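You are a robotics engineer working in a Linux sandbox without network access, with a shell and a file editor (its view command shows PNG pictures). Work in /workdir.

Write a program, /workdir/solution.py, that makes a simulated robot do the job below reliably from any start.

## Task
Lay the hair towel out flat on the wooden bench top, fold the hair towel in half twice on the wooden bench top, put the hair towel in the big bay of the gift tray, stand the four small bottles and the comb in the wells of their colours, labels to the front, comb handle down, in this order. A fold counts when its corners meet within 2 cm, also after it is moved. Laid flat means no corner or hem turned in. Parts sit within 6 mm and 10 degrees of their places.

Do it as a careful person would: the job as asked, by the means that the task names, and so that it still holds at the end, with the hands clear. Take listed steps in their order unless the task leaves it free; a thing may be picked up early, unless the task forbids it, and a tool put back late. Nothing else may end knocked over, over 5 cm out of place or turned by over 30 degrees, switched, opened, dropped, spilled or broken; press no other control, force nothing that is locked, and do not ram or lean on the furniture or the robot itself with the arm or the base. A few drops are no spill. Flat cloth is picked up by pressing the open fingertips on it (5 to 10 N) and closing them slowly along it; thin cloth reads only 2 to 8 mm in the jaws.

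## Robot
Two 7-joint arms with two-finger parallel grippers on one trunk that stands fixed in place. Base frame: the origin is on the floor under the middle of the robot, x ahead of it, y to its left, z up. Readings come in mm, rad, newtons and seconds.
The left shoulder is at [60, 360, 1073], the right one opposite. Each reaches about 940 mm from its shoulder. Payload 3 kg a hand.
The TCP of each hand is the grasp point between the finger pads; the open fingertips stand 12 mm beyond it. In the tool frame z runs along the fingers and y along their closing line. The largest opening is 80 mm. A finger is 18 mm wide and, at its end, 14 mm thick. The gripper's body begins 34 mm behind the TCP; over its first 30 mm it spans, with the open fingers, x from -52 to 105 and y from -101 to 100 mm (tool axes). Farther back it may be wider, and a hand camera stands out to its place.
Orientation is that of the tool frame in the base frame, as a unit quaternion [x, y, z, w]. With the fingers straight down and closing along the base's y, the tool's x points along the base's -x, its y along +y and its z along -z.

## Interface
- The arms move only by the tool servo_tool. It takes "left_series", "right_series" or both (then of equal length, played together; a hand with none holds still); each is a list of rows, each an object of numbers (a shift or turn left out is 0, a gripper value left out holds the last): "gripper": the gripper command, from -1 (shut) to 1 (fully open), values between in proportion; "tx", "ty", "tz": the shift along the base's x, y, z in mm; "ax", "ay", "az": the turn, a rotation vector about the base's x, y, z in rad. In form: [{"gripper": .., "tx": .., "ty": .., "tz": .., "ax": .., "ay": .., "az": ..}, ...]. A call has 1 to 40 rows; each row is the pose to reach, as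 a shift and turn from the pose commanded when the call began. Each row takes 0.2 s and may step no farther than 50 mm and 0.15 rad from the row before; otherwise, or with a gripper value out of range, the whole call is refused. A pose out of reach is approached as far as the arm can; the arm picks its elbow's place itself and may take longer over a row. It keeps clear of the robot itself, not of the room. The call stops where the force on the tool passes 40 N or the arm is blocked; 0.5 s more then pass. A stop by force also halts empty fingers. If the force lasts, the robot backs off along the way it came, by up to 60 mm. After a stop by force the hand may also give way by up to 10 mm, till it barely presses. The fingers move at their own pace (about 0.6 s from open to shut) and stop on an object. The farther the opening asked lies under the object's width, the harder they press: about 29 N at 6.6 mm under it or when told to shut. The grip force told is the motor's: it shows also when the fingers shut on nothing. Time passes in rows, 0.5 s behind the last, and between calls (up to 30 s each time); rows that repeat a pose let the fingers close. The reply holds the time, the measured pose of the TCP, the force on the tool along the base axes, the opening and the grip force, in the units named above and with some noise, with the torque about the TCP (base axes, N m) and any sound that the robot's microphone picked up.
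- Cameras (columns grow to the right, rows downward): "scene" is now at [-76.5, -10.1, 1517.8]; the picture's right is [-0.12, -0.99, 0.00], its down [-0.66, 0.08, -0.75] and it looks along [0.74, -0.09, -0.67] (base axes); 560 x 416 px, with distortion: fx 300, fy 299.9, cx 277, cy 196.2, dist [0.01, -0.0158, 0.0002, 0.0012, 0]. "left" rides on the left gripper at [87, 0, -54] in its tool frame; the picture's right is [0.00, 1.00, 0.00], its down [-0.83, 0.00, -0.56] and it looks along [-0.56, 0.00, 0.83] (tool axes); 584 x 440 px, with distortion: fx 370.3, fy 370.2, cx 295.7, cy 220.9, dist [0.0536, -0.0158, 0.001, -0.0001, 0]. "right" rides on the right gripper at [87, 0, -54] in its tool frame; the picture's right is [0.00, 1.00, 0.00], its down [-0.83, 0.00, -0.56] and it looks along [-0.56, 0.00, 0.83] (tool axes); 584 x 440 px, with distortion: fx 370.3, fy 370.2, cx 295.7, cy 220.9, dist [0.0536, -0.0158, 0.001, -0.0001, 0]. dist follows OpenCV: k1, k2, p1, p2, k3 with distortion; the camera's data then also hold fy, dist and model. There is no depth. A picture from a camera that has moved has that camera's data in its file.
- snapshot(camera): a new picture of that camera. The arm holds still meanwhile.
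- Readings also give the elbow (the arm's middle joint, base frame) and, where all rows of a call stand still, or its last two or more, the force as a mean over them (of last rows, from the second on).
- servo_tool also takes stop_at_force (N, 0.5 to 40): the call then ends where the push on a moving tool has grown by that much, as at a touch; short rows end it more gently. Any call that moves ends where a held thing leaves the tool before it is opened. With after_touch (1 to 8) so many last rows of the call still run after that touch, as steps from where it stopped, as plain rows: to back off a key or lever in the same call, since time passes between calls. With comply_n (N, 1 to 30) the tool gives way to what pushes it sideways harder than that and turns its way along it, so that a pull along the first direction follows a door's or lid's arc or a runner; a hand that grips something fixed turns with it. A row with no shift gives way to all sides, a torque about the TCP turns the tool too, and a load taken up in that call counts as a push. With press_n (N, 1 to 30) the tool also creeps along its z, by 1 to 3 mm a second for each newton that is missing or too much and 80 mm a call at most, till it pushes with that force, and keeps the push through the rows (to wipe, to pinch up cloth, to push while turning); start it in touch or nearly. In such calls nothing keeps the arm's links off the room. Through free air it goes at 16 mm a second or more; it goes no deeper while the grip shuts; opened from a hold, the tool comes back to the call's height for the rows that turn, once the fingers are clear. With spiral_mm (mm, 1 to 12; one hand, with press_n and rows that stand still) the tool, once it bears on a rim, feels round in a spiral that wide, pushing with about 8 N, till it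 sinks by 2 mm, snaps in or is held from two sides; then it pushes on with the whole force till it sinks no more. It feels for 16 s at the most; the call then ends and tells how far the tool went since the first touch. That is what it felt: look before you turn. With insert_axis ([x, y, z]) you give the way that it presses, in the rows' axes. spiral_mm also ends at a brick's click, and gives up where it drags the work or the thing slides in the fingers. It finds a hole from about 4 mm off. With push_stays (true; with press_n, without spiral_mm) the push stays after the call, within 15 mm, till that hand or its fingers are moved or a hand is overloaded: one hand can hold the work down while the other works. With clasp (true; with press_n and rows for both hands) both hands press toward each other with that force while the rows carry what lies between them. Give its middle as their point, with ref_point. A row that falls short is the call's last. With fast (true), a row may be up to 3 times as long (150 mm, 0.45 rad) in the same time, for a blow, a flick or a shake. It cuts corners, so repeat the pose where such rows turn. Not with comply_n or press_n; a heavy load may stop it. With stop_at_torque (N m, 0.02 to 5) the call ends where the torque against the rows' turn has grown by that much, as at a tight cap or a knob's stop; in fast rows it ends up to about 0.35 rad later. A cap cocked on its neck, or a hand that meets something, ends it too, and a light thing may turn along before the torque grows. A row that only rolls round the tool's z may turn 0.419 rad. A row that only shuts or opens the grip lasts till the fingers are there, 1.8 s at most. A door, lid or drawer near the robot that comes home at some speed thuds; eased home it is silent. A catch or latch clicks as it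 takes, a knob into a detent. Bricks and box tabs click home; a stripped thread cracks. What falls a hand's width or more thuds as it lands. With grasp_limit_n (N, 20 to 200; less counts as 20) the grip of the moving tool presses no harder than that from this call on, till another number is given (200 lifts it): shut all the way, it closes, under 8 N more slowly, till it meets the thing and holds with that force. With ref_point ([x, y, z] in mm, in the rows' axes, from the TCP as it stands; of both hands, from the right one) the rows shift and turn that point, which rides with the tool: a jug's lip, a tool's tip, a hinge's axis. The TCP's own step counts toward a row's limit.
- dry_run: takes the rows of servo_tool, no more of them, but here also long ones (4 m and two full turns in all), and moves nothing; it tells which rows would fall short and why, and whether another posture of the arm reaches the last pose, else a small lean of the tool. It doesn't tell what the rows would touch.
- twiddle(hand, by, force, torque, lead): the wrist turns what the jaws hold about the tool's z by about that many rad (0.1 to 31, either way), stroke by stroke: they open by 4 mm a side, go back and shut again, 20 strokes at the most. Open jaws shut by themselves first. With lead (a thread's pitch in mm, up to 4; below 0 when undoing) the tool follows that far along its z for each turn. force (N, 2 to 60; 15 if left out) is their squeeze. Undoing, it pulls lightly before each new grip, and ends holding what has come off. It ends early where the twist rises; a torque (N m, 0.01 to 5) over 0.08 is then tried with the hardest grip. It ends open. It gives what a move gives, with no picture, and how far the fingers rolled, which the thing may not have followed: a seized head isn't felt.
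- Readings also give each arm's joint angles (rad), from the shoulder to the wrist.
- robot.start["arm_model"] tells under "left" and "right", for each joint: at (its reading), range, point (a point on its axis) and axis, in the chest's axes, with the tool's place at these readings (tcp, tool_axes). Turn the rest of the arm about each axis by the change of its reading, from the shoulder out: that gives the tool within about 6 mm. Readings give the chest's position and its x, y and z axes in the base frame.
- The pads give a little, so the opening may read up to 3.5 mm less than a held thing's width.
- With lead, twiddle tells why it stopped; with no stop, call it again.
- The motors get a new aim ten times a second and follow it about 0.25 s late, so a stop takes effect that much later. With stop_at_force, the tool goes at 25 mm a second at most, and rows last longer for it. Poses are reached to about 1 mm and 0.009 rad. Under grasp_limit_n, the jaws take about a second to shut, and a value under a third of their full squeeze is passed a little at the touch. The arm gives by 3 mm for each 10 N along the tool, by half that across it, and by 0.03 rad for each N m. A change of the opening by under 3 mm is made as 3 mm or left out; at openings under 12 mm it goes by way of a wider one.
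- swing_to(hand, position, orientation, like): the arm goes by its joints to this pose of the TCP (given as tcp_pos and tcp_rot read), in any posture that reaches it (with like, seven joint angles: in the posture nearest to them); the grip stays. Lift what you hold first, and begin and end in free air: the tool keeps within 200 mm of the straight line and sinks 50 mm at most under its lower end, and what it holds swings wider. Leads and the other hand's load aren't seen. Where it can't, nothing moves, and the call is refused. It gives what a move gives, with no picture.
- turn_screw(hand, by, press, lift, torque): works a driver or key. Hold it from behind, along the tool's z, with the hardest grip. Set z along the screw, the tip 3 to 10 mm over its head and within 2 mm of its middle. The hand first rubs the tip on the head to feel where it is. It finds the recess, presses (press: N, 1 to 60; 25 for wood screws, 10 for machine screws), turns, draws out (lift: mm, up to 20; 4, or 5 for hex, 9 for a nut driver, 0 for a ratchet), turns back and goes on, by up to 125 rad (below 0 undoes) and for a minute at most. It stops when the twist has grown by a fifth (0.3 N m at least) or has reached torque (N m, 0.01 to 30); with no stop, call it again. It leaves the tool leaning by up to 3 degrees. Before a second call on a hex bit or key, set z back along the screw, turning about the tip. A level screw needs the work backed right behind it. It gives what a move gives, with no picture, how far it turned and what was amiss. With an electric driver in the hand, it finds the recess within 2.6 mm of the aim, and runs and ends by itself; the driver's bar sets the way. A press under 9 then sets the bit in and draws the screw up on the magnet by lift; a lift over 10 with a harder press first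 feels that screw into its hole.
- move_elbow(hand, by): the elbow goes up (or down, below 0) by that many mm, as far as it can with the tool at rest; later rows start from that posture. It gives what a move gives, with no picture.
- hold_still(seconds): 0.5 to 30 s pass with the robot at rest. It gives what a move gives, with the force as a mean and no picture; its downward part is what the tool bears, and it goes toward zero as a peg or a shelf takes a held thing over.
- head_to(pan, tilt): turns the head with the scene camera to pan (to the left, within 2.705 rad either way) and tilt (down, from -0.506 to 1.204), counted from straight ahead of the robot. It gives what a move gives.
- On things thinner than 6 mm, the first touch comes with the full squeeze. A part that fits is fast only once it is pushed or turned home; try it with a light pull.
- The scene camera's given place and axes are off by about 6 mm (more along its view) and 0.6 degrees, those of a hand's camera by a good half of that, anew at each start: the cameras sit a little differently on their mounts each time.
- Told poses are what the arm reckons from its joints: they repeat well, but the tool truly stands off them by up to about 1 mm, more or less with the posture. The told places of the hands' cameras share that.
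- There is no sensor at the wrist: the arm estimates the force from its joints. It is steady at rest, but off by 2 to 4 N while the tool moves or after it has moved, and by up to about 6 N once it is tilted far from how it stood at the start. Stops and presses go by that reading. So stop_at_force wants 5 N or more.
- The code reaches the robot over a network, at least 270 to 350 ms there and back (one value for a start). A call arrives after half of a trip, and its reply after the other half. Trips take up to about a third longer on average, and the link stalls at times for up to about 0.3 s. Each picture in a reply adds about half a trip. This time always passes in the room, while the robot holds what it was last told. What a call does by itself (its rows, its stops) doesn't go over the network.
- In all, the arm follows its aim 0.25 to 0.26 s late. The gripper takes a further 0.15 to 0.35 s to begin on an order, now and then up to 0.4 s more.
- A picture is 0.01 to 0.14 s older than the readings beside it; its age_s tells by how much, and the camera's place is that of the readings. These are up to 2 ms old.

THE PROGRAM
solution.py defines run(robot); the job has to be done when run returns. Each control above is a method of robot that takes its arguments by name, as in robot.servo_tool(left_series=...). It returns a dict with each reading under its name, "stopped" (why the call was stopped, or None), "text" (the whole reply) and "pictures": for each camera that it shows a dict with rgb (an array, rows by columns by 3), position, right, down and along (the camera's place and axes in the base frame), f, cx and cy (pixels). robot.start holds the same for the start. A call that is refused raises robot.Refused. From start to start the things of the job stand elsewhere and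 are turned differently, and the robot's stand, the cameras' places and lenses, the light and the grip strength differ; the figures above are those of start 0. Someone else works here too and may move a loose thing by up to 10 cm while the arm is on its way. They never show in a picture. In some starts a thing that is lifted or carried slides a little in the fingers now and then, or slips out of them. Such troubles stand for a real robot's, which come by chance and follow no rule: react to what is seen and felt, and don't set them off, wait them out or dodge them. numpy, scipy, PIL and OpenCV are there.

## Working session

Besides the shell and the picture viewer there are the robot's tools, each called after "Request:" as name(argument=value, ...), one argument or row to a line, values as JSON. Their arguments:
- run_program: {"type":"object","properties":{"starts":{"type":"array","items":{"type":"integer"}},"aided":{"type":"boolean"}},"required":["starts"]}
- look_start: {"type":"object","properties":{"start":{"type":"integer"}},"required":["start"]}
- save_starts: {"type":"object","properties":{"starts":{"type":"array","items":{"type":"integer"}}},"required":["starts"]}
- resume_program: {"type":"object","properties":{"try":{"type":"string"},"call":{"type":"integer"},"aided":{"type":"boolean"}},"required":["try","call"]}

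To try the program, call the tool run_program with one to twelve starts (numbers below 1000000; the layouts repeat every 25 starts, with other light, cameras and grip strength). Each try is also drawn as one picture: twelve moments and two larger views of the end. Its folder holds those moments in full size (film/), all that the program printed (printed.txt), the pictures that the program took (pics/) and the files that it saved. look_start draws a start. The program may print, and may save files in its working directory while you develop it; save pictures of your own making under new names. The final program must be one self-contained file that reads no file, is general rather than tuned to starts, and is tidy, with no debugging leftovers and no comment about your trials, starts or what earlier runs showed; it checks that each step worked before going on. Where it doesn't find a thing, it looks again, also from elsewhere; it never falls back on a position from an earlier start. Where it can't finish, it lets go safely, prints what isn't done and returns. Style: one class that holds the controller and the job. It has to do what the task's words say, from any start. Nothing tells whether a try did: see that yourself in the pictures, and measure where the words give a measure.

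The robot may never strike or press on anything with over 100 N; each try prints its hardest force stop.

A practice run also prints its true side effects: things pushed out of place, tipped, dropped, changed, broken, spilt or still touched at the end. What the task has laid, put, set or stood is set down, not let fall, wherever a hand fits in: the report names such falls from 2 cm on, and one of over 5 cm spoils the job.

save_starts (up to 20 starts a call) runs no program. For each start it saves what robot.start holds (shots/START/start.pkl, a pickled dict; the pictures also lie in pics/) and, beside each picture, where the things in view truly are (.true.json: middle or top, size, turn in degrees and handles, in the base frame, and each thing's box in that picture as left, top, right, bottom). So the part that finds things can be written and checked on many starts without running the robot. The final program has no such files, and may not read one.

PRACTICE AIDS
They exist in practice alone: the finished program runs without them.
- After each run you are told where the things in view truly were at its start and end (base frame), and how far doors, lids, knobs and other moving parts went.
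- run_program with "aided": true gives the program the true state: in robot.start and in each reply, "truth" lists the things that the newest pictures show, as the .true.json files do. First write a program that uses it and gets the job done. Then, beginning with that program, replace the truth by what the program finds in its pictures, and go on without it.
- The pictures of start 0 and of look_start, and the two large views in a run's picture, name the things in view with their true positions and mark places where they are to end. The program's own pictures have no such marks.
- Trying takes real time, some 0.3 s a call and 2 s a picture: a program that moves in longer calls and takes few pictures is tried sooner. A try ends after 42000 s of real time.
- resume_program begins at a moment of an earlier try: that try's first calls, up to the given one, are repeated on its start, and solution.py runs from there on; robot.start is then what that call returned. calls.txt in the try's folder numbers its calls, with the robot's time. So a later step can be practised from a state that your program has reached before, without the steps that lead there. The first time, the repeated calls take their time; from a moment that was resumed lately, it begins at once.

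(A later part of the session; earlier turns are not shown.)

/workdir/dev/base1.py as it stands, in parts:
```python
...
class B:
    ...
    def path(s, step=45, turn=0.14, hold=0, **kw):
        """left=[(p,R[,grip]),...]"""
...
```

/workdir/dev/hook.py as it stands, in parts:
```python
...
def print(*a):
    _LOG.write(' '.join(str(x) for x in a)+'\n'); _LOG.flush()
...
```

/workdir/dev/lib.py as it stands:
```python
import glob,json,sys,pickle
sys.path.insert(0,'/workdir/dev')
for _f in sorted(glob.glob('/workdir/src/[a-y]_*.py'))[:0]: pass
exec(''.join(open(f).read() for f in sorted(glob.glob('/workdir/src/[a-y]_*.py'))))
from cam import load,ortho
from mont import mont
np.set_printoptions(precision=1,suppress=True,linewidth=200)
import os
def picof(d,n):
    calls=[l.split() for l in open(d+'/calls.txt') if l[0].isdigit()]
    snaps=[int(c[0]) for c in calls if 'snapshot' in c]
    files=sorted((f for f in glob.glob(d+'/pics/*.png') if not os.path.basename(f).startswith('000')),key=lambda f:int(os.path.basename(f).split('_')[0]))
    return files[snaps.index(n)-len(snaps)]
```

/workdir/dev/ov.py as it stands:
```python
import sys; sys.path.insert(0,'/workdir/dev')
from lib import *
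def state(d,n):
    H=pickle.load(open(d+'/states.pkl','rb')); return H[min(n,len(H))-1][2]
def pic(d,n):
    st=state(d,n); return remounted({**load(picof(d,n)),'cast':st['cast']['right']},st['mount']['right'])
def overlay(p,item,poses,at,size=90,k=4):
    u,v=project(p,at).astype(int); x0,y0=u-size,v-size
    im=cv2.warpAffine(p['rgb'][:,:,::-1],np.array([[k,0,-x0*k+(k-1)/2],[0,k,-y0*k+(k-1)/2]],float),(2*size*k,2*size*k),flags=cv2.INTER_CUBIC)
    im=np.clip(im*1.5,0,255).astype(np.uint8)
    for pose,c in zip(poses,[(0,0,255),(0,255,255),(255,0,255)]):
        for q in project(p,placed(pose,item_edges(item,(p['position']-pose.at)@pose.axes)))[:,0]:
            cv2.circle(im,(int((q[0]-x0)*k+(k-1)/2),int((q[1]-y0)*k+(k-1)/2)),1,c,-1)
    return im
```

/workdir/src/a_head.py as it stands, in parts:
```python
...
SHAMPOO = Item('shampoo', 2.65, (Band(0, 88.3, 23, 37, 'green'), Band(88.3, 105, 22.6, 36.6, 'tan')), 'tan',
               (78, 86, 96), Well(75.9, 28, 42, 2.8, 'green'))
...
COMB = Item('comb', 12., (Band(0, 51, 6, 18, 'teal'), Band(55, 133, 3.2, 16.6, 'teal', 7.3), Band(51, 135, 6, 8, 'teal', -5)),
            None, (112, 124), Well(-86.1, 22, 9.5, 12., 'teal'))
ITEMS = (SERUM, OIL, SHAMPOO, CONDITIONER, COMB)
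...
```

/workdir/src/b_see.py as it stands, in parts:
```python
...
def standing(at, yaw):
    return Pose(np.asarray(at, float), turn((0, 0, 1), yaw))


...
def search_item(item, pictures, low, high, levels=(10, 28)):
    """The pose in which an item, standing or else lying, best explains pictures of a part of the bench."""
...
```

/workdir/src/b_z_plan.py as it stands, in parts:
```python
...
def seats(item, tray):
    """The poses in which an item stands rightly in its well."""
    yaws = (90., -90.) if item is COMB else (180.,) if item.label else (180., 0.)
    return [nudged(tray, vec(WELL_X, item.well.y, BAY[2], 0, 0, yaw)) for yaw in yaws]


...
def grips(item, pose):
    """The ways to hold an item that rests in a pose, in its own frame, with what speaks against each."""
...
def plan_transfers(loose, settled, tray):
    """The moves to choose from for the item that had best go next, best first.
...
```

```bash
cd /workdir; tail -12 runs/043_start307/log.txt | cut -c1-200; sed -n 91,125p runs/043_start304/log.txt | cut -c1-200; cat > /tmp/u.py <<'E'
import sys; sys.path.insert(0,'/workdir/dev')
from ov import *
d='runs/043_start307'
P=[pic(d,n) for n in (37,39)]
pose,m=search_item(SHAMPOO,P,(515,-740),(900,-345)); print(pose.at,np.round(pose.axes,2).tolist(),m)
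tray=standing((705,-240,780),0)
w=grips(SHAMPOO,pose); print(len(w.at))
c=plan_transfers({SHAMPOO:pose},{o:seats(o,tray)[0] for o in ITEMS if o is not SHAMPOO},tray); print(len(c))
c=plan_transfers({SHAMPOO:pose},{o:seats(o,tray)[0] for o in ITEMS if o is not SHAMPOO and o is not COMB},tray); print(len(c))
E
python3 /tmp/u.py
```

```text
  down  [0.4, -0.9, 0.5] [-0.90 -1.20 2.10]
#102 t234 transfer  -> None | w 80.2 30.8 | 
  inspect serum [835.2, -292.6, 784.0] [-0.9, -0.1, 57.3] 179.94 0.57 1.45 -3.00 | T [834.0, -292.0] z784.0 y179.0 t0
  inspect comb [563.8, -453.2, 788.0] [-0.1, -0.0, 57.3] -177.95 0.63 0.00 0 | T [564.0, -456.0] z788.0 y-90.0 t0
PLAN comb 2.72 6.00 [0.0, -5.0, 112.0] [[563.5, -448.2, 900.0] -87.95 [0.1, 0.0] None] [[828.3, -326.5, 896.0] -0.06 [0.0, 0.0] None]
  hover comb [-0.5, 1.0, -0.0] 0.42 | T [564.0, -456.0] z788.0 y-90.0 t0
  shut 6.10 6.00 22.20 [-0.1, -0.3, 0.6]
  held comb [0.1, -0.8, 0.0] [0.0, -0.1, -0.0] 0.43 slid [0.0, -0.7, 0.1] [0.0, -0.4, -0.0] 0.43 [833.1, -326.6, 819.8] 6.10 | T [835.0, -327.0] z820.0 y0.0 t0
  tray [0.2, -0.6, 0.0] 0.62 [833.4, -327.1, 784.0]
  down  [0.6, -0.9, -0.1] [-1.00 -0.80 2.20]
#126 t283 transfer  -> None | w 80.2 19.0 | 
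  inspect comb [833.0, -327.5, 784.0] [0.4, 0.1, 57.3] -90.45 0.43 0.00 0 | T [837.0, -327.0] z784.0 y0.0 t0
   #230 stopped stopped in row 5 (right hand): the force on the tool changed by as much as was asked; the commanded pose now l
  down stopped in row 5 (ri [-1.0, 1.1, 24.3] [0.00 1.00 -1.20]
  held comb [-0.6, -0.6, 0.0] [0.0, 0.0, -0.0] 0.41 slid [11.1, -0.3, -11.4] [-5.3, -0.5, -0.2] 0.51 [836.3, -329.5, 819.9] 3.60 | T [834.0, -328.0] z819.0 y1.0 t1
  tray [-0.9, 0.0, 0.0] 0.39 [835.0, -329.6, 784.0]
   #234 stopped stopped in row 6 (right hand): the force on the tool changed by as much as was asked; the commanded pose now l
  down stopped in row 6 (ri [0.3, 0.3, 24.5] [2.00 0.40 -1.10]
  held comb [-1.9, 0.2, 0.0] [-0.0, 0.0, -0.0] 0.42 slid [10.6, 0.2, -7.5] [-5.4, -0.4, -0.2] 0.48 [834.9, -330.5, 819.5] 3.60 | T [833.0, -328.0] z819.0 y0.0 t1
  tray [0.0, -0.1, 0.0] 0.37 [835.0, -329.7, 784.0]
   #238 stopped stopped in row 6 (right hand): the force on the tool changed by as much as was asked; the commanded pose now l
  down stopped in row 6 (ri [-0.4, -0.7, 24.2] [1.00 -0.30 -1.80]
  held comb [0.2, 0.3, 0.0] [0.0, -0.1, -0.0] 0.50 slid [11.1, 0.3, -12.0] [-5.3, -0.3, -0.2] 0.51 [834.5, -328.5, 819.5] 3.60 | T [835.0, -327.0] z819.0 y-1.0 t1
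  tray [0.9, 0.4, 0.0] 0.33 [836.0, -329.3, 784.0]
   #242 stopped stopped in row 6 (right hand): the force on the tool changed by as much as was asked; the commanded pose now l
  down stopped in row 6 (ri [0.8, -0.0, 24.3] [-0.20 0.60 -1.30]
  held comb [-3.0, 0.7, 0.1] [-0.1, -0.2, 0.0] 0.51 slid [8.7, -5.3, -0.9] [-5.1, 2.1, -0.1] 0.55 [836.8, -326.1, 820.2] 3.60 | T [837.0, -323.0] z820.0 y-26.0 t2
  tray [-2.3, -0.7, 0.0] 0.38 [834.2, -326.8, 784.0]
   #248 stopped stopped in row 5 (right hand): the force on the tool changed by as much as was asked; the commanded pose now l
  down stopped in row 5 (ri [2.0, 0.3, 24.1] [-1.20 0.50 -1.10]
  held comb [-0.3, -0.0, 0.0] [0.0, 0.0, -0.0] 0.44 slid [10.2, 0.1, -2.2] [-5.3, -0.1, -0.2] 0.48 [833.3, -327.5, 819.5] 3.60 | T [834.0, -325.0] z819.0 y2.0 t1
  tray [1.4, -3.0, 0.0] 0.31 [835.6, -329.8, 784.0]
   #252 stopped stopped in row 5 (right hand): the force on the tool changed by as much as was asked; the commanded pose now l
  down stopped in row 5 (ri [1.0, 0.3, 24.2] [-1.20 0.20 -1.40]
  held comb [0.1, 0.1, -0.0] [0.0, -0.0, -0.0] 0.45 slid [10.6, 0.2, -7.3] [-5.3, -0.3, -0.2] 0.52 [835.2, -329.9, 820.2] 3.60 | T [836.0, -328.0] z820.0 y1.0 t1
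  tray [-0.9, -0.8, 0.0] 0.35 [834.7, -330.6, 784.0]
   #256 stopped stopped in row 6 (right hand): the force on the tool changed by as much as was asked; the commanded pose now l
  down stopped in row 6 (ri [-0.1, 0.2, 24.1] [0.40 0.20 -0.70]
  held comb [0.2, -0.6, -0.0] [0.0, 0.0, 0.0] 0.45 slid [10.7, -1.0, -6.6] [-5.3, 0.1, -0.3] 0.51 [834.4, -329.8, 820.0] 3.60 | T [835.0, -329.0] z820.0 y-2.0 t1
  tray [1.2, 1.0, 0.0] 0.34 [835.9, -329.6, 784.0]
   #260 stopped stopped in row 6 (right hand): the force on the tool changed by as much as was asked; the commanded pose now l
  down stopped in row 6 (ri [0.3, -0.2, 24.0] [1.90 1.20 -0.90]
#260 t535 transfer  -> !! the comb does not go in | w 80.1 3.6 | 
Standing the things in their wells: the comb does not go in.
   #261 stopped stopped in row 2 (right hand): the force on the tool changed by as much as was asked; the commanded pose now l
#271 t557 measure_tray [] -> None | w 80.1 80.1 | 
  not kept comb [-5.5, 3.2, 0.2] 0.07
[ 638.2 -536.9  796.4] [[0.99, -0.17, -0.01], [-0.01, 0.01, -1.0], [0.17, 0.99, 0.01]] 0.7144561939008554
0
0
0
```

```bash
cd /workdir && ls src dev && wc -l src/* && cat src/a_head.py
```

```text
dev:
b1.py
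b2.py
b3.py
b4.py
b5.py
base0.py
base1.py
bl.py
cal.py
cam.py
common.py
exp1.py
exp10.py
exp2.py
exp3.py
exp4.py
exp5.py
exp6.py
exp7.py
exp8.py
exp9.py
fl.sh
full.py
hook.py
last.sh
lib.py
log.py
mk.sh
mont.py
ov.py
pk.py
ps.py
r1.py
r2.py
r3.py
r4.py
sub.py
sv.py
t.py
t2.py
t3.py
vis.py
x1.py

src:
a_head.py
b_see.py
b_z_plan.py
c_ctrl.py
d_towel.py
e_fold.py
f_bay.py
g_items.py
h_job.py
  362 src/a_head.py
  244 src/b_see.py
  142 src/b_z_plan.py
  181 src/c_ctrl.py
  261 src/d_towel.py
   64 src/e_fold.py
   93 src/f_bay.py
  232 src/g_items.py
   37 src/h_job.py
 1616 total
"""Fold a hair towel into a gift tray and stand four bottles and a comb in the tray's wells.

Lengths are in mm and angles in degrees, in the robot's base frame. A tool orientation is a
yaw about the vertical and a tilt: the horizontal direction in which the fingers lean, scaled
by the angle of the lean.
"""
from collections import namedtuple
from functools import lru_cache
from itertools import combinations, permutations

import cv2
import numpy as np
from scipy.ndimage import gaussian_filter, gaussian_filter1d, map_coordinates, maximum_filter1d
from scipy.optimize import least_squares, minimize
from scipy.spatial.transform import Rotation

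# Robot
HANDS = ('left', 'right')
SIDE = {'left': 1, 'right': -1}
SHOULDER = {'left': np.array([60., 360., 1073.]), 'right': np.array([60., -360., 1073.])}
MID_YAW = {'left': -60., 'right': 60.}      # middle of the wrist's range of turn
FINGERS_DOWN = np.diag([-1., 1., -1.])
CAMERA_AT = np.array([87., 0., -54.])       # hand camera in the tool frame
CAMERA_ALONG = np.array([-0.5615, 0., 0.8275])
UPRIGHT = np.zeros(2)
# Boxes round one half (y > 0) of the gripper, in the tool frame; a finger's y counts from its pad.
FINGER = np.array([[(-9, 0, -8), (9, 14, 12)], [(-11, 0, -34), (11, 26, -8)]], float)
PALM = np.array([[(-25, 0, -100), (25, 101, -34)], [(-52, 0, -100), (0, 23, -34)], [(66, 0, -75), (105, 18, -41)],
                 [(0, 0, -100), (90, 12, -58)], [(-55, 0, -260), (55, 95, -100)]], float)

# Bench and towel
BENCH = 780.                                # height of the top
FRONT = 525.                                # x of its front edge
WOOD = (0.04, -0.15)                        # its colour, as colours() gives it in neutral light
LONG, SHORT = 418., 290.
INSET = 35.                                 # a corner is pinched this far from its tip
HEM_INSET = 30.                             # a hem is pinched this far from its ends
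STAGGER = 9.                                # the first fold is set off by this; the second takes it up
OVERHANG = 38.                              # of the folded towel over the bench's edge, to be gripped there
# Letting go of a folded edge, row by row: the gap, how far the hand has gone on, and how far up.
HEM_RELEASE = [(gap, gap / 2 - 2, 0) for gap in (16, 16, 24, 32, 40, 48, 56, 60, 60, 60, 60)] + [(60, 28, 30)]
END_RELEASE = [(16, 4, 0)] * 4 + [(80, on, 0) for on in (16, 28, 36, 36, 36, 36)] + [(80, 36, 30)]

Aim = namedtuple('Aim', 'at yaw tilt gap', defaults=(None, None, None))
Corner = namedtuple('Corner', 'tip into angle flaw')
Box = namedtuple('Box', 'middle along length width')
Pinch = namedtuple('Pinch', 'aim cloth drift')
Pose = namedtuple('Pose', 'at axes')
Band = namedtuple('Band', 'low high depth width colour offset', defaults=(0.,))
Well = namedtuple('Well', 'y depth width squareness colour')
Item = namedtuple('Item', 'name squareness bands label holds well shown', defaults=((-1, 999),))
Grips = namedtuple('Grips', 'at axes width cost')
Transfer = namedtuple('Transfer', 'cost item grip width goal')

# The tray's frame: origin on the bench under its middle, x towards the wells.
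TRAY = np.array([335., 210., 36.])
BAY = np.array([-37.5, 0., 4.])               # middle of the floor of the big bay
WELL_X, WELL_RIM = 128.8, 28.
BOARD = 8.                                  # thickness of the board on which the comb is kept

# An item's frame: origin in the middle of its foot, z along it, x out of its label or flat side.
SHAMPOO = Item('shampoo', 2.65, (Band(0, 88.3, 23, 37, 'green'), Band(88.3, 105, 22.6, 36.6, 'tan')), 'tan',
               (78, 86, 96), Well(75.9, 28, 42, 2.8, 'green'))
CONDITIONER = Item('conditioner', 2.65, (Band(0, 88.3, 23, 37, 'orange'), Band(88.3, 105, 22.6, 36.6, 'teal')), 'teal',
                   (78, 86, 96), Well(26.9, 28, 42, 2.8, 'orange'))
OIL = Item('hair oil', 2., (Band(0, 27, 28, 28, 'glass'), Band(27, 53, 28, 28, 'white'),
                            Band(53, 62, 28, 28, 'amber'), Band(68, 83, 18, 18, 'black')), None,
           (55, 79), Well(-17.1, 32.5, 32.5, 2., 'glass'))
SERUM = Item('serum', 2., (Band(0, 27.5, 20, 20, 'purple'), Band(27.5, 52.5, 20, 20, 'white'),
                           Band(52.5, 73.5, 20, 20, 'purple'), Band(73.5, 91, 18, 18, 'black')), None,
             (64, 85), Well(-51.9, 24, 24, 2., 'purple'))
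COMB = Item('comb', 12., (Band(0, 51, 6, 18, 'teal'), Band(55, 133, 3.2, 16.6, 'teal', 7.3), Band(51, 135, 6, 8, 'teal', -5)),
            None, (112, 124), Well(-86.1, 22, 9.5, 12., 'teal'))
ITEMS = (SERUM, OIL, SHAMPOO, CONDITIONER, COMB)
CLEAR = 925.                                # nothing that the job handles stands taller than this
FOUND = 0.2                                 # a fit of less merit is doubtful
SURE = 0.4                                  # a fit of this merit needs no rival
TRAY_SUPPORT = 0.35                         # the least share of the tray's edges that a fit must find
STOP_COST = 35.                             # of putting an item down on the way, in degrees of awkwardness
PRINT_SPAN = 106.                           # the round labels bear their print twice, each this wide

# Ranges of the three values of colours(), the brightness counted from that of the wood.
PALETTE = {'green': ((-9, -0.3), (-9, -0.35), (-9, 9)), 'orange': ((0.42, 9), (-9, -0.3), (-9, 9)),
           'teal': ((-9, -0.36), (-0.08, 9), (-9, 9)), 'purple': ((-0.06, 0.13), (0.16, 9), (-1.3, 9)),
           'white': ((-0.04, 0.04), (-0.06, 0.1), (-0.5, 9)), 'black': ((-0.1, 0.1), (-0.15, 0.15), (-9, -1.35)),
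           'amber': ((0.17, 0.42), (-1.2, -0.42), (-1.5, -0.4)), 'glass': ((0.05, 0.42), (-1.2, -0.2), (-1.5, -0.4)),
           'tan': ((0.09, 0.16), (-0.5, -0.26), (-1., 9)), 'card': ((0.15, 0.3), (-0.6, -0.22), (-9, 9))}


# ---------------------------------------------------------------- geometry

def vec(*values):
    return np.array(values, float)


def norm(v):
    return float(np.linalg.norm(v))


def unit(v):
    return np.asarray(v, float) / norm(v)


def heading(v):
    return float(np.degrees(np.arctan2(v[1], v[0])))


def direction(angle):
    return vec(np.cos(np.radians(angle)), np.sin(np.radians(angle)))


def right_of(v):
    return vec(v[1], -v[0])


def wrap(angle, middle=0., period=360.):
    return (angle - middle + period / 2) % period - period / 2 + middle


def cross(a, b):
    return a[..., 0] * b[..., 1] - a[..., 1] * b[..., 0]


def turn(axis, angle):
    return Rotation.from_rotvec(unit(axis) * np.radians(angle)).as_matrix()


def tool_axes(yaw, tilt):
    lean = Rotation.from_rotvec(np.radians([tilt[1], -tilt[0], 0.])).as_matrix()
    return lean @ turn((0, 0, 1), yaw) @ FINGERS_DOWN


def yaw_and_tilt(hand, axes):
    """The inverse of tool_axes, for one orientation or a stack of them."""
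    fingers = axes[..., 2]
    level = np.maximum(np.linalg.norm(fingers[..., :2], axis=-1, keepdims=True), 1e-9)
    yaw = np.degrees(np.arctan2(-axes[..., 1, 0] - axes[..., 0, 1], axes[..., 1, 1] - axes[..., 0, 0]))
    return wrap(yaw, MID_YAW[hand]), fingers[..., :2] / level * np.degrees(np.arctan2(level, -fingers[..., 2:]))


def stretch(hand, at, axes):
    """How far the wrist behind a tool pose is from the shoulder, as a share of the arm's length."""
    wrist = at - 207. * axes[..., 2] - SHOULDER[hand]
    depth = (wrist * axes[..., 2]).sum(-1)
    return np.hypot(np.sqrt((wrist ** 2).sum(-1) - depth ** 2) - 88., depth) / 719.


def in_reach(hand, at, axes):
    return stretch(hand, at, axes) < 0.974


def least_tilt(hand, at, yaw, along=None, most=45):
    """The smallest lean (away from the shoulder, or along a line) that reaches; None if none does."""
    outward = unit((at - SHOULDER[hand])[:2])
    if along is not None:
        outward = along * np.sign(along @ outward)
    for angle in range(most + 1):
        if in_reach(hand, at, tool_axes(yaw, angle * outward)):
            return angle * outward
    return None


# ---------------------------------------------------------------- pictures

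def project(picture, points):
    """Pixel coordinates of points in space."""
    axes = np.array([picture['right'], picture['down'], picture['along']])
    local = (np.asarray(points, float) - picture['position']) @ axes.T
    depth = np.maximum(local[..., 2], 1e-3)
    x, y = local[..., 0] / depth, local[..., 1] / depth
    k1, k2, p1, p2, k3 = picture['dist']
    r2 = np.minimum(x * x + y * y, 2.5)
    radial = 1 + r2 * (k1 + r2 * (k2 + r2 * k3))
    u = x * radial + 2 * p1 * x * y + p2 * (r2 + 2 * x * x)
    v = y * radial + p1 * (r2 + 2 * y * y) + 2 * p2 * x * y
    return np.stack([picture['f'] * u + picture['cx'], picture['fy'] * v + picture['cy']], -1)


def at_height(xy, z):
    xy = np.asarray(xy, float)
    return np.concatenate([xy, np.full(xy.shape[:-1] + (1,), z)], -1)


def sample(picture, image, points, outside=0.):
    """Values of a one-channel image where the points in space appear."""
    uv = project(picture, points)
    return map_coordinates(image, [uv[..., 1], uv[..., 0]], order=1, cval=outside)


def colours(picture, blur=0.8):
    """Log ratios of red and of blue to green, which shadows leave alone, and log brightness."""
    log = np.log(cv2.GaussianBlur(picture['rgb'].astype(np.float32), (0, 0), blur) + 3)
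    cast = picture.get('cast', (0., 0.))
    return log[..., 0] - log[..., 1] - cast[0], log[..., 2] - log[..., 1] - cast[1], log[..., 1]


def colour_cast(picture, right, left):
    """A camera's tint, from a stretch of the bench between two values of y that is mostly bare."""
    grid = at_height(np.mgrid[FRONT + 15:900:6, right:left:6].reshape(2, -1).T, BENCH)
    red, blue = (sample(picture, tint, grid, np.nan) for tint in colours({**picture, 'cast': (0., 0.)}, 2.)[:2])
    low, high = np.nanpercentile(red + blue, (10, 35))
    wood = (red + blue >= low) & (red + blue <= high)
    return np.median(red[wood]) - WOOD[0], np.median(blue[wood]) - WOOD[1]


def pinkness(picture):
    red, blue, _ = colours(picture)
    return np.minimum.reduce([red + 0.65 * blue - 0.15, red - 0.11, blue + 0.12, 0.75 * red + 0.14 - blue])


def towel_outline(picture, low, high, z=BENCH + 3):
    """Outline of the largest pink patch in a window of the bench: anticlockwise, a point per mm."""
    grid = np.stack(np.meshgrid(np.arange(low[0], high[0]), np.arange(low[1], high[1]), indexing='ij'), -1)
    mask = (sample(picture, pinkness(picture), at_height(grid, z), -1.) > 0).astype(np.uint8)
    mask = cv2.morphologyEx(mask, cv2.MORPH_CLOSE, np.ones((3, 3), np.uint8))
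    contours = cv2.findContours(mask, cv2.RETR_EXTERNAL, cv2.CHAIN_APPROX_NONE)[0]
    if not contours or max(map(cv2.contourArea, contours)) < 1200:
        return None
    ring = gaussian_filter1d(max(contours, key=cv2.contourArea)[:, 0, ::-1] + np.asarray(low, float), 1., 0, mode='wrap')
    ring = np.vstack([ring, ring[:1]])
    run = np.r_[0, np.cumsum(np.linalg.norm(np.diff(ring, axis=0), axis=1))]
    ring = np.stack([np.interp(np.arange(run[-1]), run, ring[:, k]) for k in (0, 1)], 1)
    if area(ring) < 0:
        ring = ring[::-1]
    # Seen at a slant, the thickness of the cloth widens its outline.
    along = np.roll(ring, -4, 0) - np.roll(ring, 4, 0)
    inward = np.stack([-along[:, 1], along[:, 0]], 1) / np.maximum(np.linalg.norm(along, axis=1), 1e-6)[:, None]
    slant = np.abs(((ring - picture['position'][:2]) * inward).sum(1)) / (picture['position'][2] - z)
    return ring + inward * np.minimum(2.5 * slant, 4.)[:, None]


def area(ring):
    return float(cross(ring, np.roll(ring, -1, 0)).sum() / 2)


def towel_corners(picture, ring):
    """The points of an outline; the lower its flaw, the more a point is like a free, flat corner."""
    before, after = ring - np.roll(ring, 14, 0), np.roll(ring, -14, 0) - ring
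    bend = np.degrees(np.arctan2(cross(before, after), (before * after).sum(1)))
    brightness = colours(picture, 1.3)[2]
    patch = np.array([(s, t) for s in range(7, 48, 3) for t in range(7, 48, 3) if s + t < 62], float)
    found = []
    for i in np.flatnonzero((bend > 40) & (bend == maximum_filter1d(bend, 25, mode='wrap'))):
        middles, sides, crooked = [], [], 0.
        for sense in (-1, 1):
            edge = ring[(i + sense * np.arange(6, 42)) % len(ring)]
            middle = edge.mean(0)
            side = np.linalg.svd(edge - middle, full_matrices=False)[2][0]
            middles.append(middle)
            sides.append(side * np.sign(side @ (middle - ring[i])))
            crooked = max(crooked, np.abs(cross(edge - middle, side)).max())
        angle = np.degrees(np.arccos(np.clip(sides[0] @ sides[1], -1, 1)))
        if angle > 140:
            continue
        into = unit(sides[0] + sides[1])
        near = ring[(i + np.arange(-12, 13)) % len(ring)]
        tip = near[np.argmin(near @ into)]
        blunt = 12.
        if angle > 60:
            meet = middles[0] + sides[0] * cross(middles[1] - middles[0], sides[1]) / cross(sides[0], sides[1])
            blunt = norm(meet - tip)
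            tip = meet if blunt < 8 else tip
        rough = sample(picture, brightness, at_height(tip + patch @ np.array(sides), BENCH + 5)).std()
        flaw = ((angle - 88) / 12) ** 2 + (crooked / 2.5) ** 2 + (blunt / 4) ** 2 + (rough / 0.06) ** 2
        found.append(Corner(tip, into, angle, flaw))
    return sorted(found, key=lambda corner: corner.flaw)


def hem_clarity(picture, start, end):
    """How plainly an edge of the cloth, on the bench or on other cloth, runs from start to end."""
    brightness = colours(picture, 0.7)[2]
    along = unit(end - start)
    strip = (np.linspace(start, end, 100)[14:66, None]
             + np.arange(-30, 31)[None, :, None] * vec(-along[1], along[0]))
    shade = gaussian_filter1d(sample(picture, brightness, at_height(strip, BENCH + 7)), 1.5, 0)
    pink = sample(picture, pinkness(picture), at_height(strip, BENCH + 7), -1.) > 0
    line = np.minimum(shade[:, :-16], shade[:, 16:]) - shade[:, 8:-8]
    clarity = np.where(pink[:, :-16] != pink[:, 16:], 0.2, line * pink[:, 8:-8]).max(1)
    return float(np.percentile(clarity, 15))


def bare_hem(ring, right, left):
    """Whether the outline runs from one corner to the other as a single, gently bent long hem."""
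    first, last = (np.argmin(np.linalg.norm(ring - corner.tip, axis=1)) for corner in (left, right))
    edge = np.roll(ring, -first, 0)[:(last - first) % len(ring) + 1:20]
    if abs(((last - first) % len(ring)) - LONG) > 25:
        return False
    steps = np.diff(edge[1:], axis=0)
    return np.abs(cross(steps[:-1], steps[1:])).max() < 0.3 * 20 ** 2


def box_round(ring, along):
    """The rectangle round an outline whose length runs in a given direction."""
    axes = np.array([along, right_of(along)])
    low, high = (ring @ axes.T).min(0), (ring @ axes.T).max(0)
    return Box((low + high) / 2 @ axes, along, *(high - low))


def fold_error(picture, ring, packet, z):
    """About how far apart the corners of the twice folded towel lie; infinite if a flap lies across it."""
    inward = np.array([packet.along, -right_of(packet.along)])
    corner = packet.middle - vec(packet.length, packet.width) / 2 @ inward
    grid = corner + np.moveaxis(np.mgrid[0:packet.length:0.5, 0:packet.width:0.5], 0, -1) @ inward
    shade = sample(picture, colours(picture, 0.6)[2], at_height(grid, z))
    if (np.linalg.norm(np.gradient(gaussian_filter(shade, 2.)), axis=0)[100:-30, 44:-44] > 0.02).sum() > 100:
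        return np.inf
    # The top layer's hem is the last dark line from the open end, next to the corners.
    strip = gaussian_filter(shade[:130, 24:56], (1., 4.))
    line = np.minimum(strip[:-16], strip[16:]) - strip[8:-8]
    hems = [4 + np.flatnonzero(dark > 0.4 * max(dark.max(), 0.08)).max(initial=0) / 2 for dark in line.T]
    outline = (ring - corner) @ inward.T
    hem = np.median(hems)
    top = vec(hem, outline[np.abs(outline[:, 0] - hem - 4) < 2, 1].min())
    return norm(top - outline[np.argmin(outline @ (1, 0.4))]) - 1


def point_towards(ring, away, near=None):
    """Where an outline reaches farthest in a direction, as a corner to pinch."""
    reach = ring @ away
    if near is not None:
        reach = np.where(np.linalg.norm(ring - near, axis=1) < 45, reach, -np.inf)
    i = int(np.argmax(reach))
    around = ring[(i + np.arange(-30, 31)) % len(ring)]
    i += int(np.flatnonzero(around @ away > ring[i] @ away - 8).mean()) - 30
    tip, before, after = ring[np.array([i, i - 60, i + 60]) % len(ring)]
    angle = abs(wrap(heading(before - tip) - heading(after - tip)))
    into = unit(unit(before - tip) + unit(after - tip)) if angle < 140 else -away
    return Corner(tip, into, angle, np.inf)


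def mount_error(picture, tcp, axes, gap):
    """Shift (along its own axes) and roll of a hand camera that put the finger pads where they show."""
    log = np.log(cv2.GaussianBlur(picture['rgb'].astype(np.float32).sum(2), (0, 0), 0.7) + 30)
    across, down = cv2.Sobel(log, -1, 1, 0) / 8, cv2.Sobel(log, -1, 0, 1) / 8
    marks, seen = [], []
    for side in (-1, 1):
        pad = tcp + np.array([[9, side * (gap / 2 + 5), 12], [-8, side * gap / 2, 9]]) @ axes.T
        (u_end, v_end), (u_face, v_face) = np.round(project(picture, pad))
        end = cv2.getRectSubPix(cv2.blur(np.clip(-down, -.3, .3), (27, 1)), (101, 101), (u_end, v_end))
        face = cv2.getRectSubPix(cv2.blur(np.clip(-side * across, -.3, .3), (1, 17)), (101, 101), (u_face, v_face))
        fit = (np.minimum(end, face) + 0.3 * (end + face))[4:-4, 4:-4]
        row, column = np.add(np.unravel_index(np.argmax(fit), fit.shape), 4)
        if min(end[row, column], face[row, column]) < 0.035:
            return None
        steps = np.arange(-3, 4)
        marks.append(pad)
        seen += [v_end + row - 50 + np.average(steps, weights=np.maximum(end[row + steps, column], 0) ** 2),
                 u_face + column - 50 + np.average(steps, weights=np.maximum(face[row, column + steps], 0) ** 2)]

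    def misfit(error):
        pixels = project(remounted(picture, np.insert(error, 3, (0., 0.))), np.array(marks))
        return np.stack([pixels[:, 0, 1], pixels[:, 1, 0]], 1).ravel() - seen

    error = least_squares(misfit, np.zeros(4)).x
    return np.insert(error, 3, (0., 0.)) if norm(error[:3]) < 16 and abs(error[3]) < 1.5 else None


def remounted(picture, error):
    """A picture whose camera is shifted along its own axes and turned about them."""
    axes = np.array([picture['right'], picture['down'], picture['along']])
    right, down, along = Rotation.from_rotvec(np.radians(error[3:]) @ axes).apply(axes)
    return {**picture, 'position': picture['position'] + error[:3] @ axes, 'right': right, 'down': down, 'along': along}
```

```bash
cd /workdir && cat src/b_see.py
```

```text
# ---------------------------------------------------------------- finding rigid things

def standing(at, yaw):
    return Pose(np.asarray(at, float), turn((0, 0, 1), yaw))


def placed(pose, points):
    return pose.at + points @ pose.axes.T


def nudged(pose, change):
    """A pose shifted along, and turned about, its own axes."""
    return Pose(placed(pose, change[:3]), pose.axes @ Rotation.from_rotvec(np.radians(change[3:6])).as_matrix())


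def oval(depth, width, squareness):
    angles = np.linspace(0, 2 * np.pi, 72, endpoint=False)
    circle = np.stack([np.cos(angles), np.sin(angles)], 1)
    return np.sign(circle) * np.abs(circle) ** (2 / squareness) * (depth / 2, width / 2)


def dashes(ring, step):
    """Short strokes, as pairs of points, spread evenly round a closed line."""
    ring = np.vstack([ring, ring[:1]])
    run = np.r_[0, np.cumsum(np.linalg.norm(np.diff(ring, axis=0), axis=1))]
    at = np.arange(step / 2, run[-1] - 0.2, step)[:, None] + (0, 0.2)
    return np.stack([np.interp(at, run, ring[:, k]) for k in (0, 1)], -1)


def tray_edges():
    """Strokes along the inner and the outer edge of the tray's rim and of each well's."""
    corners = np.array([(1, 1), (-1, 1), (-1, -1), (1, -1)])
    edges = [at_height(dashes(corners * (TRAY[:2] / 2 - wall), 6.), TRAY[2]) for wall in (0, 4)]
    for well in (item.well for item in ITEMS):
        edges += [at_height(dashes(oval(well.depth + wall, well.width + wall, well.squareness), 4.) + (WELL_X, well.y),
                            WELL_RIM) for wall in (0, 4.6)]
    return np.vstack(edges)


def item_edges(item, eye):
    """Strokes along those edges of an item that show from an eye, all in the item's frame."""
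    edges = []
    for band in item.bands:
        ring = dashes(oval(band.depth, band.width, item.squareness) + (0, band.offset), 1.)
        facing = cross(ring[:, 1] - ring[:, 0], ring[:, 0] - eye[:2]) > 0
        heights = np.arange(band.low + 2, band.high - 1, 3.)[:, None, None] + vec(0, 0.2)[:, None]
        edges += [at_height(ring[i, 0], 0.) + heights * (0, 0, 1) for i in np.flatnonzero(facing != np.roll(facing, 1))]
        edges.append(at_height(ring[facing][1::3], band.low))
        if band.high > item.bands[-1].high - 3:
            edges.append(at_height(ring[facing | (eye[2] > band.high)][1::3], band.high))
    edges = np.vstack(edges)
    return edges[(edges[:, 0, 2] > item.shown[0]) & (edges[:, 0, 2] < item.shown[1])]


def sunk(item):
    """An item as it shows in a well or a holder."""
    return item._replace(shown=(26, 999))


def in_view(picture, pixels):
    """Which pixels lie inside a hand camera's picture and clear of its open fingers."""
    height, width = picture['rgb'].shape[:2]
    inside = ((pixels > 3) & (pixels < (width - 4, height - 4))).all(-1)
    return inside & ~((pixels[..., 1] > 0.75 * height) & (np.abs(pixels[..., 0] - picture['cx']) > 0.17 * width))


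def edge_fit(views, pixels_of, doubt, reach):
    """Finds the small change that brings strokes onto the edges in pictures.

    Views are pairs of a picture and its strokes, pixels_of(change, picture, strokes) tells where these
    appear, doubt is the likely size of each part of the change, and edges are sought within reach pixels.
    Returns the change and the share of the strokes that came to lie on an edge.
    """
    offsets = np.arange(-reach, reach + 0.1, 0.5)
    change, slopes, strengths = np.zeros(len(doubt)), [], []
    for picture, strokes in views:
        pixels = pixels_of(change, picture, strokes)
        normals = (pixels[:, 1] - pixels[:, 0])[:, ::-1] * (1, -1)
        normals /= np.linalg.norm(normals, axis=1)[:, None] + 1e-9
        shown = in_view(picture, pixels[:, 0])
        slopes.append(np.stack([((pixels_of(step, picture, strokes) - pixels)[:, 0] * normals).sum(1) * 20
                                for step in np.diag(doubt) / 20], 1)[shown])
        at = (pixels[:, :1] + offsets[:, None] * normals[:, None]).astype(np.float32)
        across = cv2.remap(cv2.GaussianBlur(picture['rgb'].astype(np.float32), (0, 0), 0.6), at, None,
                           cv2.INTER_CUBIC, borderMode=cv2.BORDER_REPLICATE)[shown]
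        strengths.append((np.gradient(across, 0.5, axis=1) ** 2).sum(2) / (across.mean((1, 2))[:, None] + 20) ** 2)
    slopes, strengths = np.vstack(slopes), np.vstack(strengths)
    if not len(slopes):
        return change, 0.
    for spread in np.r_[np.geomspace(reach / 2, 1, 12), np.ones(10)]:
        weights = strengths * np.exp(-((offsets - (slopes @ change)[:, None]) / spread) ** 2 / 2) + 1e-9
        trust = weights.sum(1) / (weights.sum(1) + 0.02 * spread)
        nearest = weights @ offsets / weights.sum(1)
        change = np.linalg.solve(slopes.T @ (slopes * trust[:, None]) + np.eye(len(doubt)), slopes.T @ (trust * nearest))
    return change * doubt, float(np.mean(trust * (np.abs(nearest - slopes @ change) < 0.7)))


def fit_item(item, pose, pictures, doubt, reaches=(7., 3.)):
    """An item's pose made exact, and how well the pictures bear it out."""
    for reach in reaches:
        views = [(picture, item_edges(item, (picture['position'] - pose.at) @ pose.axes)) for picture in pictures]
        change, support = edge_fit(views, lambda c, picture, strokes: project(picture, placed(nudged(pose, c), strokes)),
                                   np.asarray(doubt, float), reach)
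        pose = nudged(pose, change)
    return pose, support


def fit_tray(tray, pictures, mount_doubt=np.zeros(6), reaches=(10., 5., 3.)):
    """The tray's pose made exact, what was wrong with the camera's mount, and how well that is borne out."""
    error = np.zeros(6)
    for reach in reaches:
        change, support = edge_fit(
            [(picture, tray_edges()) for picture in pictures],
            lambda c, picture, strokes: project(remounted(picture, error + c[6:]), placed(nudged(tray, c), strokes)),
            np.r_[8, 8, 0, 0, 0, 2, mount_doubt], reach)
        tray, error = nudged(tray, change), error + change[6:]
    return tray, error, support


def likeness(picture, colour, points):
    """How much a picture has a colour of the palette where points appear, from 0 to 1."""
    if colour not in picture:
        red, blue, bright = colours(picture)
        wood = (np.abs(red - WOOD[0]) < 0.05) & (np.abs(blue - WOOD[1]) < 0.06)
        bright = bright - np.median(bright[wood] if wood.mean() > 0.05 else bright)
        for name, ranges in PALETTE.items():
            excess = [np.maximum(low - value, value - high) / slack
                      for value, (low, high), slack in zip((red, blue, bright), ranges, (0.08, 0.08, 0.25))]
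            picture[name] = np.clip(1 - np.max(excess, 0), 0, 1)
    return sample(picture, picture[colour], points)


def agreement(item, pose, pictures):
    """The share of an item's surface in view that has the colour it should have in this pose."""
    right = shown = 0.
    for band in item.bands:
        ring = dashes(oval(band.depth, band.width, item.squareness) + (0, band.offset), 4.)
        heights = np.arange(band.low + 3, band.high - 2, 4.)[:, None, None]
        points = at_height(ring[:, 0], 0.) + heights * (0, 0, 1)
        normals = at_height((ring[:, 1] - ring[:, 0])[:, ::-1] * (5, -5), 0.) @ pose.axes.T
        on_label = (points[..., 0] > 0) & (np.abs(points[..., 1]) < 13) & (np.abs(points[..., 2] - 53) < 26)
        bare = (points[..., 2] > item.shown[0]) & (points[..., 2] < item.shown[1])
        points = placed(pose, points)
        for picture in pictures:
            sight = picture['position'] - points
            facing = (sight * normals).sum(-1) / np.linalg.norm(sight, axis=-1)
            weights = np.maximum(facing - 0.15, 0) * bare * in_view(picture, project(picture, points))
            like = np.where(on_label, likeness(picture, item.label or band.colour, points), likeness(picture, band.colour, points))
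            right, shown = right + (weights * like).sum(), shown + weights.sum()
    return right / (shown + 3)


def print_angle(item, pose, pictures):
    """How far round a round bottle's axis the middle of its print lies from the pose's x, and how surely."""
    angles = np.arange(0., 360., 3.)
    normals = at_height(direction(angles).T, 0.)
    label = item.bands[1]
    points = placed(pose, normals * label.width / 2 + np.arange(label.low + 2, label.high - 1.5, 0.5)[:, None, None] * (0, 0, 1))
    votes = np.zeros(len(angles))
    for picture in pictures:
        sight = picture['position'] - points[0]
        facing = (sight * (normals @ pose.axes.T)).sum(-1) / np.linalg.norm(sight, axis=-1)
        bright = sample(picture, colours(picture, 0.5)[2], points)
        paper = np.percentile(bright, 80, axis=0)
        ink = maximum_filter1d(paper - np.percentile(bright[6:-6], 8, axis=0), 3, mode='wrap')
        weights = (np.clip(3 * facing - 0.6, 0, 1) * in_view(picture, project(picture, points)).all(0)
                   * (np.mean(likeness(picture, 'white', points), 0) > 0.25))
        if weights.any():
            votes += weights * np.clip(2 * ink / max(0.55 * np.percentile(ink[weights > 0], 85), 0.15) - 2, -1, 1)
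    middles = np.arange(-90., 90.)
    printed = np.clip((PRINT_SPAN / 2 - np.abs(wrap(angles - middles[:, None], 0., 180.))) / 5, -1, 1)
    fits = printed @ votes
    best = int(np.argmax(fits))
    return middles[best] - 3, fits[best] - fits[np.abs(wrap(middles - middles[best], 0., 180.)) > 15].max()


def glimpses(item, pictures, feet, along, count):
    """Of many places of an item's foot, each with a direction of its axis, a few where its colours show."""
    scores = np.zeros(len(feet))
    for picture in pictures:
        outward = picture['position'] - feet
        outward -= along * (outward * along).sum(1)[:, None]
        outward /= np.linalg.norm(outward, axis=1)[:, None]
        score = 1.
        for band in item.bands:
            low = max(band.low, item.shown[0])
            heights = np.linspace(low + 4, band.high - 4, int((band.high - low) / 18) + 2)
            points = feet + band.depth / 2 * outward + heights[:, None, None] * along
            like = likeness(picture, band.colour, points)
            if item.label and band.low == 0:
                like[2:-1] = np.maximum(like[2:-1], likeness(picture, item.label, points[2:-1]))
            score = score * (0.1 + like.mean(0) ** 2)
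        scores += score ** (1 / len(item.bands))
    found = []
    for _ in range(count):
        best = int(np.argmax(scores))
        found.append((feet[best], along[best]))
        scores[(np.linalg.norm(feet - feet[best], axis=1) < 14) & (along @ along[best] > 0.8)] = 0
    return found


def best_fit(item, poses, pictures, doubt):
    """Fits an item from several first guesses; returns the most convincing pose and its merit."""
    fits = [fit_item(item, pose, pictures, doubt) for pose in poses]
    fits = [(pose, agreement(item, pose, pictures) * support) for pose, support in fits]
    return max(fits, key=lambda fit: fit[1])


def search_item(item, pictures, low, high, levels=(10, 28)):
    """The pose in which an item, standing or else lying, best explains pictures of a part of the bench."""
    def guesses(item, heights, directions, spins, count):
        grid = np.mgrid[low[0]:high[0]:4, low[1]:high[1]:4].reshape(2, -1).T
        feet = np.vstack([at_height(grid, BENCH + height) for height in heights for _ in directions])
        along = np.repeat(directions * len(heights), len(grid), 0)
        for foot, axis in glimpses(item, pictures, feet, along, count):
            upright = Rotation.from_rotvec(np.cross((0, 0, 1), axis) * np.pi / 2).as_matrix()
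            for spin in range(0, 360, spins) if item.squareness > 2 else [0]:
                yield Pose(foot, upright @ turn((0, 0, 1), heading(axis) + spin))

    if item is COMB:
        found = best_fit(sunk(item), guesses(sunk(item), (BOARD,), [(0., 0., 1.)], 45, 10), pictures, (4, 4, 0, 0, 0, 15))
    else:
        found = best_fit(item, guesses(item, (BOARD / 2,), [(0., 0., 1.)], 45, 3), pictures, (4, 4, 4, 0, 0, 15 * (item.squareness > 2)))
    if found[1] < SURE:
        level = [vec(*direction(angle), 0) for angle in range(0, 360, 12)]
        lying = best_fit(item, guesses(item, levels, level, 90, 4), pictures, (5, 5, 5, 4, 4, 4 * (item.squareness > 2)))
        found = max(found, lying, key=lambda fit: fit[1])
    return found


def search_tray(picture):
    """The tray's rough pose: the rectangle on the bench that is card along its walls, with none round it."""
    corners = np.array([(1, 1), (-1, 1), (-1, -1), (1, -1)])
    inner, outer = (dashes(corners * (TRAY[:2] / 2 + margin), 16.)[:, 0] for margin in (-6, 10))
    middles = at_height(np.mgrid[620:860:4, -560:120:4].reshape(2, -1).T, BENCH)[:, None]
    found = []
    for yaw in range(-24, 25, 3):
        axes = turn((0, 0, 1), yaw)
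        walls = likeness(picture, 'card', middles + at_height(inner, TRAY[2] - 6) @ axes.T).mean(1)
        around = np.min([likeness(picture, 'card', middles + at_height(outer, z) @ axes.T) for z in (0., TRAY[2])], 0).mean(1)
        found.append((standing(middles[np.argmax(walls - around), 0], yaw), np.max(walls - around)))
    return max(found, key=lambda fit: fit[1])
```

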